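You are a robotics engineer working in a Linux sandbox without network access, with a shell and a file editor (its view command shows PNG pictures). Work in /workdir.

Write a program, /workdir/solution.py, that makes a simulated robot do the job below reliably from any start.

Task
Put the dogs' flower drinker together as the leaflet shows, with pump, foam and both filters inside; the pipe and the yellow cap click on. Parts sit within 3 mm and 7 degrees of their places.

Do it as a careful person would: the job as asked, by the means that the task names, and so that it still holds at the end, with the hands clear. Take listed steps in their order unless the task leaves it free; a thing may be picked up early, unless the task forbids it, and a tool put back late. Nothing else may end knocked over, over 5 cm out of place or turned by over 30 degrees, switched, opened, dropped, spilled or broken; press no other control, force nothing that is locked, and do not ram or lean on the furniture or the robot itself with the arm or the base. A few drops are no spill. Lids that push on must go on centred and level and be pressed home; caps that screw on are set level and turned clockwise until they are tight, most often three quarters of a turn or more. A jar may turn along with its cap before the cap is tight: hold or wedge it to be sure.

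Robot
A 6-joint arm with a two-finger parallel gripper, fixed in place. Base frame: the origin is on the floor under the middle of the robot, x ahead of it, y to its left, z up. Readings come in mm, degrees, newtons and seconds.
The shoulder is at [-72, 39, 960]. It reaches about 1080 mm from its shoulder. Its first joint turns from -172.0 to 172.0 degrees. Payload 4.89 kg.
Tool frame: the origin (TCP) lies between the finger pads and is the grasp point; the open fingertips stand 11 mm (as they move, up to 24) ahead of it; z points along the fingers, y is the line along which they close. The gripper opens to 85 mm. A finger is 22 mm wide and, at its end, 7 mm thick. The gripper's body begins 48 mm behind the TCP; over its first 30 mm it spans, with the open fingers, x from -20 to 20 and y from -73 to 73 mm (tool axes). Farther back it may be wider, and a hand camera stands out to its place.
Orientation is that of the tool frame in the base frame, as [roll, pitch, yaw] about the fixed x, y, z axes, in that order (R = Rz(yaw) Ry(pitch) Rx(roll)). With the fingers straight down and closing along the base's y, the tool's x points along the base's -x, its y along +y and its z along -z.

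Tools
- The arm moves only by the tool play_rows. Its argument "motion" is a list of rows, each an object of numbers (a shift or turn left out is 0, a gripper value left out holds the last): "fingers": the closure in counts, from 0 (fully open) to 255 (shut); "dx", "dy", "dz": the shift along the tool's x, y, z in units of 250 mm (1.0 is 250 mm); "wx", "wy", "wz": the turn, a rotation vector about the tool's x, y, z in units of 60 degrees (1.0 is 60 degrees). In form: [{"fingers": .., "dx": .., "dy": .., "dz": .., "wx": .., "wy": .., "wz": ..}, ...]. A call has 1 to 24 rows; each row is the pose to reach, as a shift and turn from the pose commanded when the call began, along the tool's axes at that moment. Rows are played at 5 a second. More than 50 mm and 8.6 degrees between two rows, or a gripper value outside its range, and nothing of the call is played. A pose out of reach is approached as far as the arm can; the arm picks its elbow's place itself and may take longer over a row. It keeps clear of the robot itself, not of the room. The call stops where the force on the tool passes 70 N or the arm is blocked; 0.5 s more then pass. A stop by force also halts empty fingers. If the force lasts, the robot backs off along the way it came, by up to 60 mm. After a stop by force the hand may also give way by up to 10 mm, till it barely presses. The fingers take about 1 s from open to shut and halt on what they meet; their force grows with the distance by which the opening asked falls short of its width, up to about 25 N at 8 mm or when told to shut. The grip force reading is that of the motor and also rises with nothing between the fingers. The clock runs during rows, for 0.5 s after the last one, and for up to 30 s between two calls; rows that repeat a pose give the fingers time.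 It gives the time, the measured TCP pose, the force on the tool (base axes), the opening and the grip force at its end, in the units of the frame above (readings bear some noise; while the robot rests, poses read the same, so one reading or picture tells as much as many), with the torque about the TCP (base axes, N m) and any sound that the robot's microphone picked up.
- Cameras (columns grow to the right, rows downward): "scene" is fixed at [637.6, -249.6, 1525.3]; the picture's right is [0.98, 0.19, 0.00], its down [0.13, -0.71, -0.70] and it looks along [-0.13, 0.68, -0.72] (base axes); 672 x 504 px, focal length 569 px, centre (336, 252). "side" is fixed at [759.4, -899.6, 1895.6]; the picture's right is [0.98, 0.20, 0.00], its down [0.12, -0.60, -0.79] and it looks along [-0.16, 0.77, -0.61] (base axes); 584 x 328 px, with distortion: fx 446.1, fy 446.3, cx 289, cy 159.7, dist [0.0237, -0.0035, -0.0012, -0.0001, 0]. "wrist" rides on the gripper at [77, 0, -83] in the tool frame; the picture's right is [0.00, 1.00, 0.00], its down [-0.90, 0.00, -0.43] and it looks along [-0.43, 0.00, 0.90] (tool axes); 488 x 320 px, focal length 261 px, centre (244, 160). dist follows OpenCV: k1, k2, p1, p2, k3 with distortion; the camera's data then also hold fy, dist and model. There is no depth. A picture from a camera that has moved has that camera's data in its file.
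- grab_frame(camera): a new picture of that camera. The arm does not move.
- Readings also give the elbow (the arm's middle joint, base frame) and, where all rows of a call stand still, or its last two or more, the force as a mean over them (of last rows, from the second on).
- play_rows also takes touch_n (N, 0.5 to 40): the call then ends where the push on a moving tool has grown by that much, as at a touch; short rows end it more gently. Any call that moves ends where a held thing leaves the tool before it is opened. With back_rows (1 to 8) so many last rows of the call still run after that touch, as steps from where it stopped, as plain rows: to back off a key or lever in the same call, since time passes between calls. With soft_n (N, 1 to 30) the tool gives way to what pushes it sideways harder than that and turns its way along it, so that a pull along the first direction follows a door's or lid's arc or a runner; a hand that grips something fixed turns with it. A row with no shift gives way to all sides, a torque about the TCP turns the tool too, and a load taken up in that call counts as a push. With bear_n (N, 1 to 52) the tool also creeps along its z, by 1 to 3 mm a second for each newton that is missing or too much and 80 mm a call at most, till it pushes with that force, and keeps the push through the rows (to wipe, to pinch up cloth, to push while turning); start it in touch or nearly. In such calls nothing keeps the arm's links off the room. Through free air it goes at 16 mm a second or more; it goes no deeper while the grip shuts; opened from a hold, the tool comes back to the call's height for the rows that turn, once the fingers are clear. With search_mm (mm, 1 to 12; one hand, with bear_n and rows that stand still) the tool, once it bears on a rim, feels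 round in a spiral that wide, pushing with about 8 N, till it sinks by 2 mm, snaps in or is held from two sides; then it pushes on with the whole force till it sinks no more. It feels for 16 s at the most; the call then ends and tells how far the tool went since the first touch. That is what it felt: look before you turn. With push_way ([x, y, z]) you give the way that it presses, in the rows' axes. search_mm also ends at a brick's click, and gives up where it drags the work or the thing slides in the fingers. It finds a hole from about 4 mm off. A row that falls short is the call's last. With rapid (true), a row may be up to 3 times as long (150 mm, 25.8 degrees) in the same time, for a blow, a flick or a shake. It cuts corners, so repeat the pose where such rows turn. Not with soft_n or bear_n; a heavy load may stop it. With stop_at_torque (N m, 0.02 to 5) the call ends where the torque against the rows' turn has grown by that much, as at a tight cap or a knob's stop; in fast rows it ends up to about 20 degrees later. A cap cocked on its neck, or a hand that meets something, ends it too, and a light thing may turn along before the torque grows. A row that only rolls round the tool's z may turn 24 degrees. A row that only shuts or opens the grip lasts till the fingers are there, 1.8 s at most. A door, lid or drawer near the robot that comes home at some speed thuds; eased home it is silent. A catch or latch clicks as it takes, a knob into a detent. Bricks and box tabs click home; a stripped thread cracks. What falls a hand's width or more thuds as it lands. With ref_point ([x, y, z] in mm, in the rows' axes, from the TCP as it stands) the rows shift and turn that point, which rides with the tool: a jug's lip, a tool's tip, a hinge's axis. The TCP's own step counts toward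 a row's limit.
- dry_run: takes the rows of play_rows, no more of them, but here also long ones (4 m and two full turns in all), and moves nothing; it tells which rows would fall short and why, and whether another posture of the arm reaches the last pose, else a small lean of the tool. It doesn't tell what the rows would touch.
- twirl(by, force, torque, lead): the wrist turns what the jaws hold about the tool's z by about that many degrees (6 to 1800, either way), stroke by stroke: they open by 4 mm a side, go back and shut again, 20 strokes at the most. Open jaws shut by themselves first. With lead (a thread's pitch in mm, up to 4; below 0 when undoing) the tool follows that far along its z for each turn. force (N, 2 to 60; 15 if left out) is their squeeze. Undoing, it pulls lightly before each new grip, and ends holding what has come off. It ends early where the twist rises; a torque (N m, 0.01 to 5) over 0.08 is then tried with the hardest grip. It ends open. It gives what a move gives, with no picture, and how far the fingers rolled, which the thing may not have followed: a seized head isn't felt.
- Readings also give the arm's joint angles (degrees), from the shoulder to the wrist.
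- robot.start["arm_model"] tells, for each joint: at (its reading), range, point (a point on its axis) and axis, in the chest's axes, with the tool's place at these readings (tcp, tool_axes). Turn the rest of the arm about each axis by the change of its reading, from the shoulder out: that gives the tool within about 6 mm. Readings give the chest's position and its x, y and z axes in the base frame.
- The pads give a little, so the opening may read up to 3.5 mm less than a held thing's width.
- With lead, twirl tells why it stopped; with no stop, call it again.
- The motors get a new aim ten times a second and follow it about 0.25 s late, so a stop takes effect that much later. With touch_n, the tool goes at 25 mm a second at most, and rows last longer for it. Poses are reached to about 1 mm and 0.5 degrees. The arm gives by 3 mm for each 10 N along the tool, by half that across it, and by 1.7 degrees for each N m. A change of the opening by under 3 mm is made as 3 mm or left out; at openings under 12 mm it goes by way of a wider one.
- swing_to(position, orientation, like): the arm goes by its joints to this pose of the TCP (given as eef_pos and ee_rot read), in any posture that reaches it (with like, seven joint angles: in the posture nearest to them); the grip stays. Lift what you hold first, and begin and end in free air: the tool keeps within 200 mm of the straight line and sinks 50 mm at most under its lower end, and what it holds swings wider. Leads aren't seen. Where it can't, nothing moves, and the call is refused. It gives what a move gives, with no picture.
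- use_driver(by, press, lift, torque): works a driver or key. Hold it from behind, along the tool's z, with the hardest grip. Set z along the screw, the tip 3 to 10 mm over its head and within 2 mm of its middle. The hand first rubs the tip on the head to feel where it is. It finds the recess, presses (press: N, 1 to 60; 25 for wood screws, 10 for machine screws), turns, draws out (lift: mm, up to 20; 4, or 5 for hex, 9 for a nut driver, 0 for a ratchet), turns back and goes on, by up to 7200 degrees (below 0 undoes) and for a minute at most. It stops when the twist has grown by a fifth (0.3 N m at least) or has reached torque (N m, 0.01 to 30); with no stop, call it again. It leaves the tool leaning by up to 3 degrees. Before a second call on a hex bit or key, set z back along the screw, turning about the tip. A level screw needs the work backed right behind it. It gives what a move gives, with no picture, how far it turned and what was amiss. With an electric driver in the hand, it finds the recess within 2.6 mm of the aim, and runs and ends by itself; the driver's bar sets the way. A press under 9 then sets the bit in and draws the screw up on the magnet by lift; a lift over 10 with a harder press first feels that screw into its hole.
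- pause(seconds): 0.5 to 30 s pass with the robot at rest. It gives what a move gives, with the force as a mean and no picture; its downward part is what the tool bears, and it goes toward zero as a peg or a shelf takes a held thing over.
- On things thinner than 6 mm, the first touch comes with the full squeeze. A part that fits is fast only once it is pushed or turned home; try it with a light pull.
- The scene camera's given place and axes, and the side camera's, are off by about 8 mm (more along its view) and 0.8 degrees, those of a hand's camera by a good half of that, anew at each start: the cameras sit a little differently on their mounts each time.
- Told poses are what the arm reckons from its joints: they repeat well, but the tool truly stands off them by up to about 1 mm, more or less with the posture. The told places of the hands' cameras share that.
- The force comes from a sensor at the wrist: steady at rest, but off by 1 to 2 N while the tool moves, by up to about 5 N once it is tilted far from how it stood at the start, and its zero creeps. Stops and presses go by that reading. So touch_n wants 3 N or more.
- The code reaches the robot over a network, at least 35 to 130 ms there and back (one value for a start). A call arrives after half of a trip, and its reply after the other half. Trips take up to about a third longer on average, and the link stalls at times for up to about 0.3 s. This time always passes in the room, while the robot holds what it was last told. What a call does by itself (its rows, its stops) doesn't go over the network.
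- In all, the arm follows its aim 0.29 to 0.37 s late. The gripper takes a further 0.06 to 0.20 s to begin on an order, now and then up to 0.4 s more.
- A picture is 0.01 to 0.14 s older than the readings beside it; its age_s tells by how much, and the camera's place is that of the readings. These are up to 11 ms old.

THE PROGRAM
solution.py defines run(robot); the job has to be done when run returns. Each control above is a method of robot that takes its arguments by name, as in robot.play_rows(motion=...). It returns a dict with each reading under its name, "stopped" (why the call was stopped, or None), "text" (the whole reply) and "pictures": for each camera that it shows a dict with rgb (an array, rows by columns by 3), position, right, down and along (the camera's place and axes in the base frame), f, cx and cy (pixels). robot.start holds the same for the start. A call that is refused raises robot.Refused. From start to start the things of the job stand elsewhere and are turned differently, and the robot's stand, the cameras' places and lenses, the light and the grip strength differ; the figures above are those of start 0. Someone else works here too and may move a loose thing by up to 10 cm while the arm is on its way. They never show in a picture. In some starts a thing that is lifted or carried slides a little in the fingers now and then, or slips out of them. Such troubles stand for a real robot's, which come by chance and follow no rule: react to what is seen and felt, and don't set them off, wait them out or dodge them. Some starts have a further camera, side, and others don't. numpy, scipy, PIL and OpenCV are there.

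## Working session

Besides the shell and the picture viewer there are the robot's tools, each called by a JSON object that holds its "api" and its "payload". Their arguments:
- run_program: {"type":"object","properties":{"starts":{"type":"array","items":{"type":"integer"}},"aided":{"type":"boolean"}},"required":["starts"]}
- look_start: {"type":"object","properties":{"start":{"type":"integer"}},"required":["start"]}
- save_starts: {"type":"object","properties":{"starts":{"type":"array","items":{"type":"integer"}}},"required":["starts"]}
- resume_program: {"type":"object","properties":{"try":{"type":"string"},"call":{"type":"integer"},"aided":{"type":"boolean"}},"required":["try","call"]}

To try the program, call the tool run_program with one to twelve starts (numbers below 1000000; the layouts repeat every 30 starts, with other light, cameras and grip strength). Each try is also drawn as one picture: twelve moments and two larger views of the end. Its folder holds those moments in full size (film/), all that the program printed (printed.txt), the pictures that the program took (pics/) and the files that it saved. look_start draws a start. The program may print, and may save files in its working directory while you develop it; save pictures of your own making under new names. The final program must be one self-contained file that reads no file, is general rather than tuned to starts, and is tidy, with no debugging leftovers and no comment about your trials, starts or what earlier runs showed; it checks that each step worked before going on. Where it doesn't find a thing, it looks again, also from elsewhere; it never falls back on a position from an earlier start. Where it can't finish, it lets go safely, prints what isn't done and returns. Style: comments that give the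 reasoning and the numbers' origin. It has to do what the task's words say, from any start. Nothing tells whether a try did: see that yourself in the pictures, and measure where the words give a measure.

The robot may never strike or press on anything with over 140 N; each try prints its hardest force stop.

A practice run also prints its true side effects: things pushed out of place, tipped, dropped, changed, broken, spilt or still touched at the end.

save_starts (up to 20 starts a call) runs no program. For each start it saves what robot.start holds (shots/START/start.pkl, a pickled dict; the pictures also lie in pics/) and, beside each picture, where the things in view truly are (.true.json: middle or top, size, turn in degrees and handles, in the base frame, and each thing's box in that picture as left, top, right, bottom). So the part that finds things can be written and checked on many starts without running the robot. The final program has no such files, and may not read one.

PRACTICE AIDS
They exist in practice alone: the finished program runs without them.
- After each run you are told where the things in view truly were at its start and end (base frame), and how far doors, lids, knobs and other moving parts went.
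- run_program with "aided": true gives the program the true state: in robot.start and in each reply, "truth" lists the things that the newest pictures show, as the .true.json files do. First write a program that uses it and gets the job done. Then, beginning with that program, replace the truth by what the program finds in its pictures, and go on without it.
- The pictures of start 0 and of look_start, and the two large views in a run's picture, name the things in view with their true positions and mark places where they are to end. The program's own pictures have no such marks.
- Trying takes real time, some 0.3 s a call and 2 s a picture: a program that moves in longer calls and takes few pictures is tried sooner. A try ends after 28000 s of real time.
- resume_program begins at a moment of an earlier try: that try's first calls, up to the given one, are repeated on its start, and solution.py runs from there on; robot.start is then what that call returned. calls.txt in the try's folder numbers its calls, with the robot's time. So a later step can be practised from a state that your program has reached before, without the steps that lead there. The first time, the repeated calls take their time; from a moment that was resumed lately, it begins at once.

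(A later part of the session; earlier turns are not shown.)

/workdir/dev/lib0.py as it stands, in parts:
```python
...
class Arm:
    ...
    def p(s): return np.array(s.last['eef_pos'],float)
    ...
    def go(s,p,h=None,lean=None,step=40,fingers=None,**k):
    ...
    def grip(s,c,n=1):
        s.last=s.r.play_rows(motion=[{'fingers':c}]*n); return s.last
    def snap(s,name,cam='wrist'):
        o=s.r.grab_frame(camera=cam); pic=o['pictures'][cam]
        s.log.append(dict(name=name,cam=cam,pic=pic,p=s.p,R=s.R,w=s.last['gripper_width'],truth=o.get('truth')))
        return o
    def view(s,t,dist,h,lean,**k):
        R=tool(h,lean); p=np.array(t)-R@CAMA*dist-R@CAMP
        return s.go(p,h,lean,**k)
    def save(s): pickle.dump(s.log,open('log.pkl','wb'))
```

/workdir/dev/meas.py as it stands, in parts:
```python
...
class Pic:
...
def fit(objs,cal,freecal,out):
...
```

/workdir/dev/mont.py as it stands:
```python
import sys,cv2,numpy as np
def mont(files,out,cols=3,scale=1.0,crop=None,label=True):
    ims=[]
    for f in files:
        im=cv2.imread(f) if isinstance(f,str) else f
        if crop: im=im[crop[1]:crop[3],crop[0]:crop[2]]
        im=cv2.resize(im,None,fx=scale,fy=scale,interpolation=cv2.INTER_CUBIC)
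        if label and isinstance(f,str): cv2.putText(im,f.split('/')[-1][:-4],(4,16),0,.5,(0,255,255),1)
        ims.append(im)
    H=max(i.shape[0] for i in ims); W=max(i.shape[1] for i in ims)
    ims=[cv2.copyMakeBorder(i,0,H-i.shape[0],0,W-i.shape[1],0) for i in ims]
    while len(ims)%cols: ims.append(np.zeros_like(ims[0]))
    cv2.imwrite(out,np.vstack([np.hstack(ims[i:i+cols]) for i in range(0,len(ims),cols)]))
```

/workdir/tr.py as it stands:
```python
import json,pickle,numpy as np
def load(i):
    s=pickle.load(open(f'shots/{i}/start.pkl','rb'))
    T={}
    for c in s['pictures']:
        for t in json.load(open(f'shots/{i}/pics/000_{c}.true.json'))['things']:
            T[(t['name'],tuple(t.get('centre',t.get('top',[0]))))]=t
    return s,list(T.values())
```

View /workdir/v/a.png

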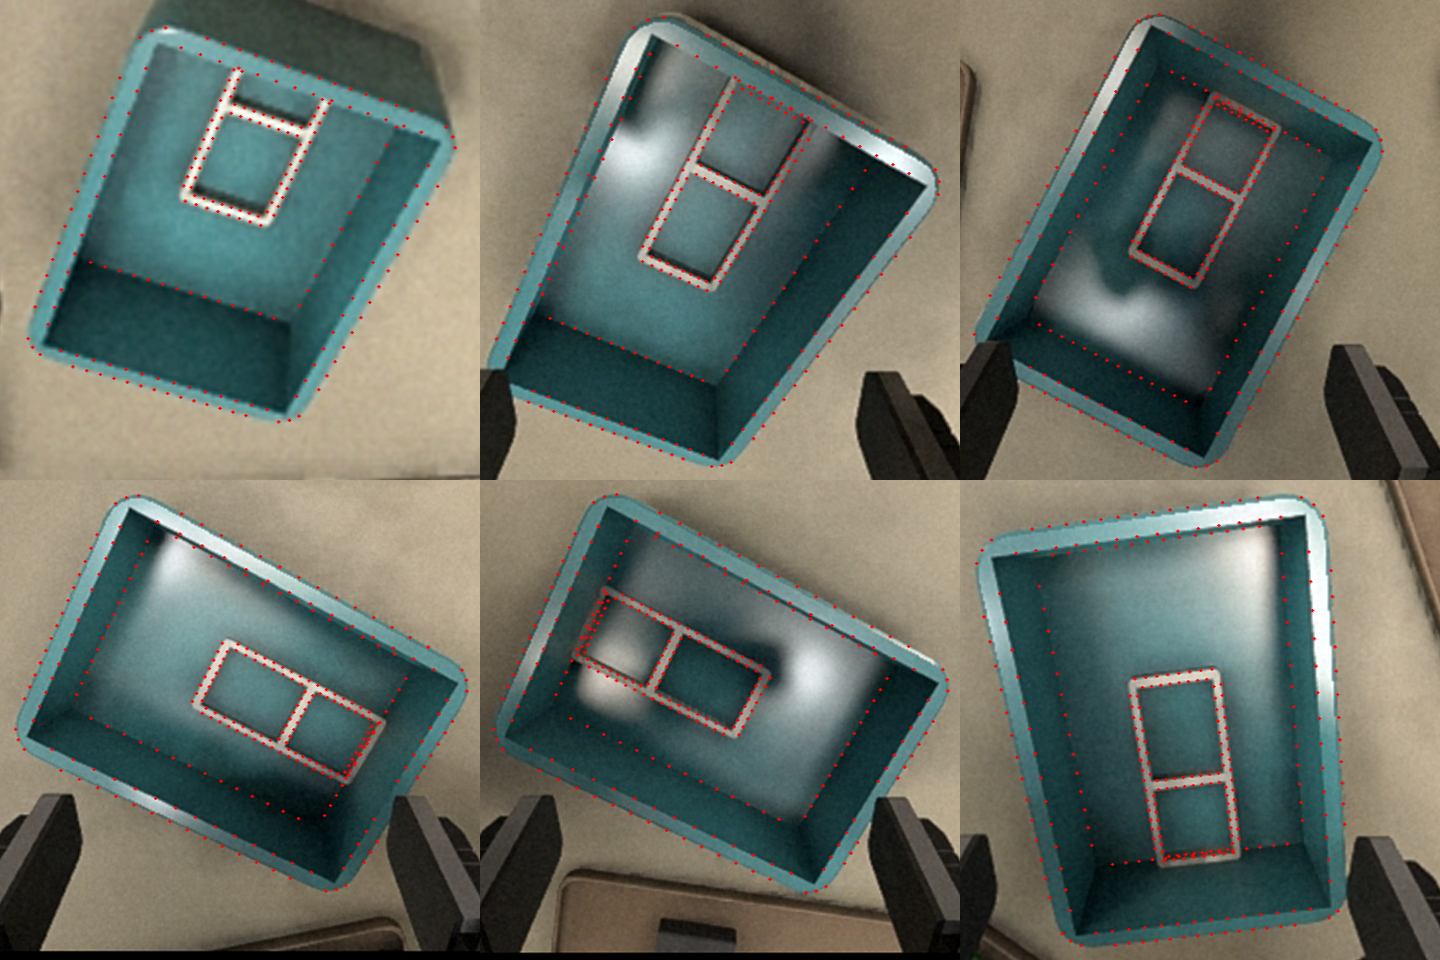

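```bash
cd /workdir; cat > dev/m2.py <<'E'
from meas import *
import pickle
np.set_printoptions(suppress=True)
P=lambda *a:[Pic(f'runs/003_start16/pics/{i:03d}_wrist.png') for i in a]
cal=np.load('dev/cal16.npy')
def O(m,x,d,pics,fx=[0,1,3],fixed=()): return dict(m=m,x=np.array(x,float),fx=fx,d=d,free=[],pics=P(*pics),fixed=fixed)
objs=[O(basin,[604,431.7,738.6,17.74,0],dict(r=16,ia=82.5,ib=57.3,fl=8,fz=17,fo=22.5,fi=18.6,x0=-81,x1=-77,x2=-37,x3=-32.5,x4=16.5,x5=21),(2,5,8,10,14,18),[0,1,2,3]),
O(pump,[279,603,744,2,0],dict(a=24,b=18,h=30,nx=8,nr=4.3,nr2=3.5,nh=40),(25,27,30,34)),
O(foam,[376,587,744,79,0],dict(a=20,b=18,h=30),(68,70,73,77)),
O(pan,[420,722,744,-32,0],dict(a=90,b=65,r=16,h=17,h0=5,kr=15,kh=33,hr=7.3,px=50,pa=20.7,pb=25.7,pf=5),(54,56,59,63)),
O(deck,[885,299,744,-54,0],dict(a=90,b=65,r=16,h=3,kr=20,kh=22,hr=7.3),(108,111)),
O(ring,[832,168,744,-54,0],dict(kr=12,kh=14,hr=7.3,pc=19,pa=10,pb=7.5,pz=8),(82,84,87,90)),
O(cap,[809,249,744,0,0],dict(r=11.5,h1=12,r2=9,h=17),(95,98,100,104),[0,1]),
O(pipe,[430-40*np.cos(np.radians(49)),516-40*np.sin(np.radians(49)),754.7,49,93],dict(r0=10.5,hr=4.8,z1=13,r1=7,z2=72,r2=4.5,z3=77,r3=3,z4=80),(40,42,45,49),[0,1,2,3,4])]
for o in objs[1:]:
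    o['rngs']=(6,4,3,2); fit([o],cal,False,0)
for o in objs: o['free']=list(o['d']); o['rngs']=(3,2,2,1.5)
for o in objs: fit([o],cal,False,0)
objs[0]['rngs']=(2,1.5,1.5)
ims=fit(objs,cal,True,0)
mont([ims[i] for i in (7,8,15,16,18,21,25,29,30,31,11,3)],'v/a.png',4); np.save('dev/cal16b.npy',cal)
E
time python3 dev/m2.py | tail -9
```

```text
cal [  3.02 -10.14  -4.92  -0.18   0.13  -0.4 ] rms 0.135
basin [604.01 431.71 739.01  17.79   0.  ] {'r': 16.58, 'ia': 82.52, 'ib': 57.33, 'fl': 8.25, 'fz': 17.19, 'fo': 22.08, 'fi': 18.51, 'x0': -82.32, 'x1': -78.4, 'x2': -37.37, 'x3': -32.46, 'x4': 16.45, 'x5': 21.13}
pump [278.19 603.47 744.     2.41   0.  ] {'a': 24.17, 'b': 18.09, 'h': 29.52, 'nx': 8.12, 'nr': 4.38, 'nr2': 3.43, 'nh': 39.65}
foam [374.93 587.5  744.    79.37   0.  ] {'a': 20.16, 'b': 18.15, 'h': 29.89}
pan [418.99 722.64 744.   -31.84   0.  ] {'a': 90.33, 'b': 65.24, 'r': 16.35, 'h': 19.19, 'h0': 5.12, 'kr': 16.02, 'kh': 32.45, 'hr': 7.45, 'px': 50.39, 'pa': 20.83, 'pb': 25.87, 'pf': 4.42}
deck [885.78 301.29 744.   -54.05   0.  ] {'a': 91.26, 'b': 65.71, 'r': 16.37, 'h': 0.11, 'kr': 22.31, 'kh': 18.97, 'hr': 7.45}
ring [831.85 169.67 744.   -54.06   0.  ] {'kr': 12.08, 'kh': 13.78, 'hr': 7.31, 'pc': 24.2, 'pa': 5.11, 'pb': 6.51, 'pz': 10.42}
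cap [808.18 249.98 744.     0.     0.  ] {'r': 11.65, 'h1': 9.79, 'r2': 9.1, 'h': 14.89}
pipe [403.13 486.49 755.41  49.36  93.89] {'r0': 10.44, 'hr': 4.86, 'z1': 12.36, 'r1': 7.01, 'z2': 73.11, 'r2': 4.54, 'z3': 77.01, 'r3': 2.93, 'z4': 81.43}
real	0m28.122s
user	0m33.275s
sys	0m0.184s
```

View /workdir/v/a.png

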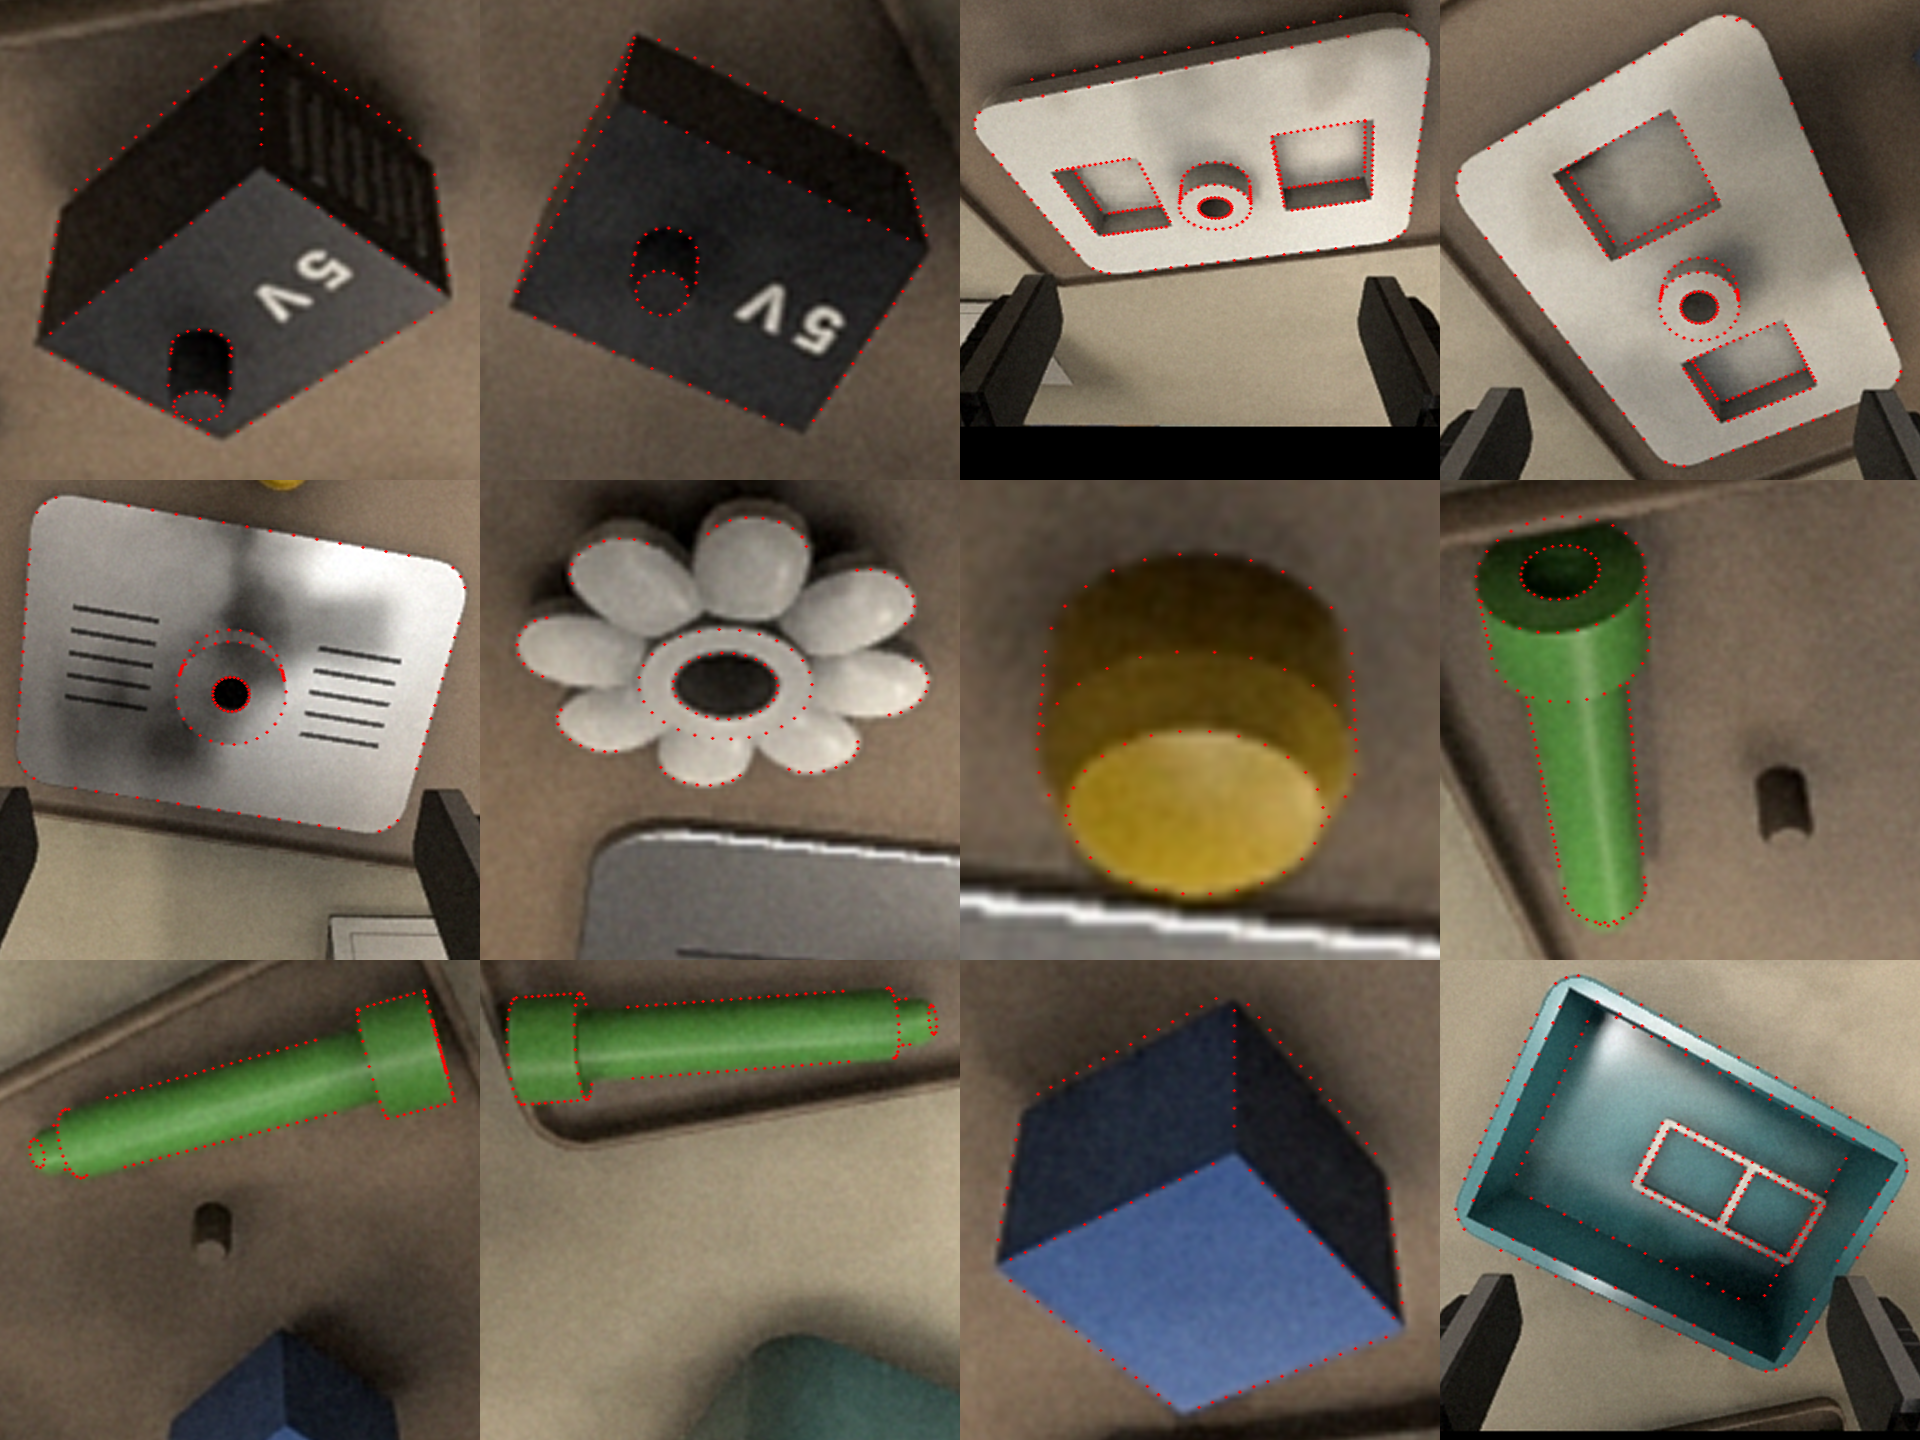

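```bash
cd /workdir; python3 -c "
from tr import *
for i in (0,1,29):
    print([t for t in load(i)[1] if 'tray' in t['name'] or 'leaf' in t['name']])
"; cat > dev/e2.py <<'E'
def run(robot):
    A=Arm(robot); T={}
    for t in robot.start['truth']: T.setdefault(t['name'],t)
    c=lambda n:np.array(T[n]['centre'],float)
    def show(n,o): print(n,{k:v for k,v in o.items() if k not in('text','pictures','truth','elbow','chest position','chest axes','joint angles',"joints allow a turn about the tool's z of")})
    A.go([450,250,1000],40,0)
    b=c('drinker basin')
    for h,l,d in ((45,0,230),(45,-25,200),(135,-15,260),(-45,-15,200),(45,20,260)):
        A.view(b,d,h,l); A.snap('basin %d %d'%(h,l))
    A.view(b,260,45,0)
    for n,d in (('drinking deck',180),('charcoal filter',150),('spout cap',150)):
        A.go([*A.p[:2],900],45,0); A.view(c(n),260,45,0)
        for h,l in ((45,-22),(45,20),(120,0),(-30,30)):
            o=A.view(c(n),d,h,l); A.snap('%s %d %d'%(n,h,l))
    A.go([*A.p[:2],950],45,0)
    for t in ((735,150),(368,476)):
        A.view([*t,744],400,45,-15); A.snap('tray'); A.view([*t,744],280,45,10); A.snap('tray')
    A.go([430,200,900],45,0)
    for cnt in (0,50,100,150,200,255):
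        o=A.grip(cnt); show('grip %d'%cnt,o); A.snap('f%d'%cnt)
    A.snap('scene','scene')
    A.go([530,130,900],45,0)
    for cnt in (0,100,200):
        A.go([530,130,775],45,0); A.grip(cnt)
        o=A.go([530,130,742],step=5,touch_n=4); show('touch %d'%cnt,o); show('pause',robot.pause(seconds=0.5))
        A.last=robot.play_rows(motion=[{'dz':-10/250}]); show('up10',A.last)
    A.grip(0)
    A.go([530,130,950],45,0)
    L=np.array([786,520,873.])
    for u,v in ((-90,50),(90,50),(-90,-50),(90,-50)):
        t=L+u*np.array([.72,-.69,0])+v*np.array([.35,.36,.866])+np.array([-30,-30,0])
        A.view(t,210,46,35); A.snap('leaf')
    A.snap('scene','scene')
    A.save()
E
cat dev/lib0.py dev/e2.py > solution.py
```

```text
[{'name': 'drinker parts tray', 'centre': [328.0, 652.0, 748.0], 'size': [280.0, 310.0, 16.0], 'yaw': -44.0, 'tilt': 0, 'foot_top_z': [740.0, 756.0], 'box': [219, 117, 310, 170]}]
[{'name': 'drinker parts tray', 'centre': [821.0, 187.0, 746.0], 'size': [280.0, 310.0, 12.0], 'yaw': -46.0, 'tilt': 0, 'foot_top_z': [740.0, 752.0], 'box': [304, 109, 394, 173]}]
[{'name': 'drinker leaflet', 'centre': [786.0, 520.0, 873.0], 'size': [420.0, 193.0, 265.0], 'yaw': -44.0, 'tilt': 0, 'foot_top_z': [740.0, 1005.0], 'box': [80, -11, 255, 178]}, {'name': 'drinker parts tray', 'centre': [368.0, 476.0, 748.0], 'size': [280.0, 310.0, 16.0], 'yaw': -41.0, 'tilt': 0, 'foot_top_z': [740.0, 756.0], 'box': [132, 168, 309, 325]}]
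```

{"api": "run_program", "payload": {"starts": [29], "aided": true}}

```text
start 29: the program ran to its end; ended at 126 s after 96 calls; force stops 0; side effects: none; picture: runs/004_start29/film.png
truly, at the start (base frame, mm): drinker basin middle [537.0, 262.0, 771.0], turned 151.0 degrees; drinker pump middle [254.0, 470.0, 764.0], turned 101.0 degrees; filter foam middle [303.0, 373.0, 759.0], turned 144.0 degrees; filter pan middle [386.0, 534.0, 760.0], turned 158.0 degrees; charcoal filter middle [653.0, 123.0, 751.0], turned 37.0 degrees; charcoal filter middle [690.0, 74.0, 751.0], turned -50.0 degrees; drinking deck middle [818.0, 128.0, 755.0], turned -49.0 degrees; daisy ring middle [736.0, -53.0, 751.0], turned 14.0 degrees; riser pipe middle [392.0, 378.0, 753.0], turned -23.0 degrees; spout cap middle [743.0, 51.0, 752.0], turned 140.0 degrees; drinker leaflet middle [786.0, 520.0, 873.0], turned -44.0 degrees; drinker parts tray middle [368.0, 476.0, 748.0], turned -41.0 degrees
truly, at the end (base frame, mm): drinker basin middle [537.0, 262.0, 771.0], turned 151.0 degrees; drinker pump middle [254.0, 470.0, 764.0], turned 101.0 degrees; filter foam middle [303.0, 373.0, 759.0], turned 144.0 degrees; filter pan middle [386.0, 534.0, 760.0], turned 158.0 degrees; charcoal filter middle [653.0, 123.0, 751.0], turned 37.0 degrees; charcoal filter middle [690.0, 74.0, 751.0], turned -50.0 degrees; drinking deck middle [818.0, 128.0, 755.0], turned -49.0 degrees; daisy ring middle [736.0, -53.0, 751.0], turned 14.0 degrees; riser pipe middle [392.0, 378.0, 753.0], turned -23.0 degrees; spout cap middle [743.0, 51.0, 752.0], turned 140.0 degrees; drinker leaflet middle [786.0, 520.0, 873.0], turned -44.0 degrees; drinker parts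 tray middle [762.0, 78.0, 746.0], turned -49.0 degrees; drinker parts tray middle [368.0, 476.0, 748.0], turned -41.0 degrees
ped': None, 'time_s': 100.2, 'eef_pos': [530.0, 129.8, 766.6], 'ee_rot': [-179.7, -0.2, -134.8], 'contact_force': [0.3, 0.7, 0.2], 'ft_torque': [-0.15, 0.08, -0.03], 'gripper_width': 85.2, 'grasp_force': 0.1}
STOP stopped in row 5: the force on the tool changed by as much as was asked; the commanded pose now lies on the row's line, as far along as the tool got
touch 100 {'stopped': "stopped in row 5: the force on the tool changed by as much as was asked; the commanded pose now lies on the row's line, as far along as the tool got", 'time_s': 104.3, 'eef_pos': [529.9, 130.3, 760.5], 'ee_rot': [179.9, 0.1, -134.8], 'contact_force': [-0.3, 1.1, 2.6], 'ft_torque': [-0.15, 0.04, 0.03], 'gripper_width': 52.4, 'grasp_force': 0.1, 'stopped in row 5': "the force on the tool changed by as much as was asked; the commanded pose now lies on the row's line, as far along as the tool got"}
pause {'stopped': None, 'time_s': 105.4, 'eef_pos': [530.0, 130.2, 760.6], 'ee_rot': [179.9, 0.1, -134.8], 'contact_force': [0.0, 0.9, 1.7], 'mean force': [-0.04, 0.88, 1.77], 'ft_torque': [-0.13, 0.06, 0.03], 'gripper_width': 52.4, 'grasp_force': 0.0}
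up10 {'stopped': None, 'time_s': 106.3, 'eef_pos': [528.8, 130.2, 770.5], 'ee_rot': [179.9, 0.1, -134.8], 'contact_force': [1.0, 0.4, 0.0], 'ft_torque': [-0.09, 0.14, 0.0], 'gripper_width': 52.4, 'grasp_force': 0.1}
STOP stopped in row 5: the force on the tool changed by as much as was asked; the commanded pose now lies on the row's line, as far along as the tool got
touch 200 {'stopped': "stopped in row 5: the force on the tool changed by as much as was asked; the commanded pose now lies on the row's line, as far along as the tool got", 'time_s': 110.1, 'eef_pos': [531.1, 130.3, 764.4], 'ee_rot': [179.9, 0.1, -134.8], 'contact_force': [0.0, 0.4, 2.0], 'ft_torque': [-0.07, 0.06, 0.01], 'gripper_width': 18.3, 'grasp_force': 0.1, 'stopped in row 5': "the force on the tool changed by as much as was asked; the commanded pose now lies on the row's line, as far along as the tool got"}
pause {'stopped': None, 'time_s': 111.1, 'eef_pos': [530.1, 130.2, 764.4], 'ee_rot': [179.9, 0.1, -134.8], 'contact_force': [0.3, 0.3, 0.6], 'mean force': [0.36, 0.3, 0.85], 'ft_torque': [-0.09, 0.06, 0.01], 'gripper_width': 18.3, 'grasp_force': 0.0}
up10 {'stopped': None, 'time_s': 112.1, 'eef_pos': [530.1, 130.0, 773.9], 'ee_rot': [179.9, 0.1, -134.8], 'contact_force': [0.4, 0.8, 0.0], 'ft_torque': [-0.16, 0.08, -0.01], 'gripper_width': 18.3, 'grasp_force': 0.1}
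```

```bash
cd /workdir; cut -c1-330 runs/004_start29/printed.txt | head -11; python3 -c "
import sys,glob,pickle; sys.path.insert(0,'dev')
from mont import *
L=pickle.load(open('runs/004_start29/log.pkl','rb')); print([(i,l['name']) for i,l in enumerate(L)])
im=lambda i:L[i]['pic']['rgb'][...,::-1].copy()
mont([im(i)[::-1,::-1] for i,l in enumerate(L) if l['name']=='leaf'],'v/a.png',2,2)
mont([im(i) for i in (5,6,8,9,10,17,19,20,21,23,24,25)],'v/b.png',4,1.)
mont([im(27),im(-1)],'v/c.png',2,1.5)
"
```

```text
grip 0 {'stopped': None, 'time_s': 83.8, 'eef_pos': [430.2, 200.0, 898.5], 'ee_rot': [-180.0, 0.1, -134.8], 'contact_force': [0.2, 1.1, 0.3], 'mean force': [0.34, 0.94, 0.28], 'ft_torque': [-0.18, 0.04, 0.0], 'gripper_width': 85.2, 'grasp_force': 0.0}
grip 50 {'stopped': None, 'time_s': 85.2, 'eef_pos': [430.2, 200.1, 898.5], 'ee_rot': [-180.0, 0.1, -134.8], 'contact_force': [0.3, 1.0, 0.2], 'mean force': [0.28, 0.97, 0.25], 'ft_torque': [-0.16, 0.05, 0.01], 'gripper_width': 68.5, 'grasp_force': 0.0}
grip 100 {'stopped': None, 'time_s': 86.6, 'eef_pos': [430.2, 200.1, 898.5], 'ee_rot': [-180.0, 0.1, -134.8], 'contact_force': [0.2, 1.1, 0.3], 'mean force': [0.26, 0.99, 0.24], 'ft_torque': [-0.17, 0.04, 0.01], 'gripper_width': 52.4, 'grasp_force': 0.1}
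grip 150 {'stopped': None, 'time_s': 88.0, 'eef_pos': [430.2, 200.1, 898.5], 'ee_rot': [-180.0, 0.1, -134.8], 'contact_force': [0.2, 0.9, 0.5], 'mean force': [0.26, 0.93, 0.25], 'ft_torque': [-0.15, 0.03, 0.01], 'gripper_width': 35.3, 'grasp_force': 0.0}
grip 200 {'stopped': None, 'time_s': 89.4, 'eef_pos': [430.2, 200.1, 898.5], 'ee_rot': [-180.0, 0.1, -134.8], 'contact_force': [0.3, 0.9, 0.2], 'mean force': [0.2, 0.91, 0.24], 'ft_torque': [-0.15, 0.04, 0.01], 'gripper_width': 18.0, 'grasp_force': 0.0}
grip 255 {'stopped': None, 'time_s': 90.8, 'eef_pos': [430.2, 200.1, 898.5], 'ee_rot': [-180.0, 0.1, -134.8], 'contact_force': [0.2, 1.0, 0.2], 'mean force': [0.22, 0.95, 0.25], 'ft_torque': [-0.16, 0.04, 0.01], 'gripper_width': 0.0, 'grasp_force': 17.5}
STOP stopped in row 6: the force on the tool changed by as much as was asked; the commanded pose now lies on the row's line, as far along as the tool got
touch 0 {'stopped': "stopped in row 6: the force on the tool changed by as much as was asked; the commanded pose now lies on the row's line, as far along as the tool got", 'time_s': 98.1, 'eef_pos': [529.8, 129.7, 756.8], 'ee_rot': [-179.5, -0.3, -134.8], 'contact_force': [0.2, 0.5, 0.4], 'ft_torque': [-0.09, 0.03, -0.01], 'grip
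pause {'stopped': None, 'time_s': 99.2, 'eef_pos': [529.8, 129.6, 757.1], 'ee_rot': [-179.7, -0.2, -134.8], 'contact_force': [0.2, 0.6, 0.1], 'mean force': [0.36, 0.45, 0.33], 'ft_torque': [-0.1, 0.06, -0.02], 'gripper_width': 85.2, 'grasp_force': 0.1}
up10 {'stopped': None, 'time_s': 100.2, 'eef_pos': [530.0, 129.8, 766.6], 'ee_rot': [-179.7, -0.2, -134.8], 'contact_force': [0.3, 0.7, 0.2], 'ft_torque': [-0.15, 0.08, -0.03], 'gripper_width': 85.2, 'grasp_force': 0.1}
STOP stopped in row 5: the force on the tool changed by as much as was asked; the commanded pose now lies on the row's line, as far along as the tool got
[(0, 'basin 45 0'), (1, 'basin 45 -25'), (2, 'basin 135 -15'), (3, 'basin -45 -15'), (4, 'basin 45 20'), (5, 'drinking deck 45 -22'), (6, 'drinking deck 45 20'), (7, 'drinking deck 120 0'), (8, 'drinking deck -30 30'), (9, 'charcoal filter 45 -22'), (10, 'charcoal filter 45 20'), (11, 'charcoal filter 120 0'), (12, 'charcoal filter -30 30'), (13, 'spout cap 45 -22'), (14, 'spout cap 45 20'), (15, 'spout cap 120 0'), (16, 'spout cap -30 30'), (17, 'tray'), (18, 'tray'), (19, 'tray'), (20, 'tray'), (21, 'f0'), (22, 'f50'), (23, 'f100'), (24, 'f150'), (25, 'f200'), (26, 'f255'), (27, 'scene'), (28, 'leaf'), (29, 'leaf'), (30, 'leaf'), (31, 'leaf'), (32, 'scene')]
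```

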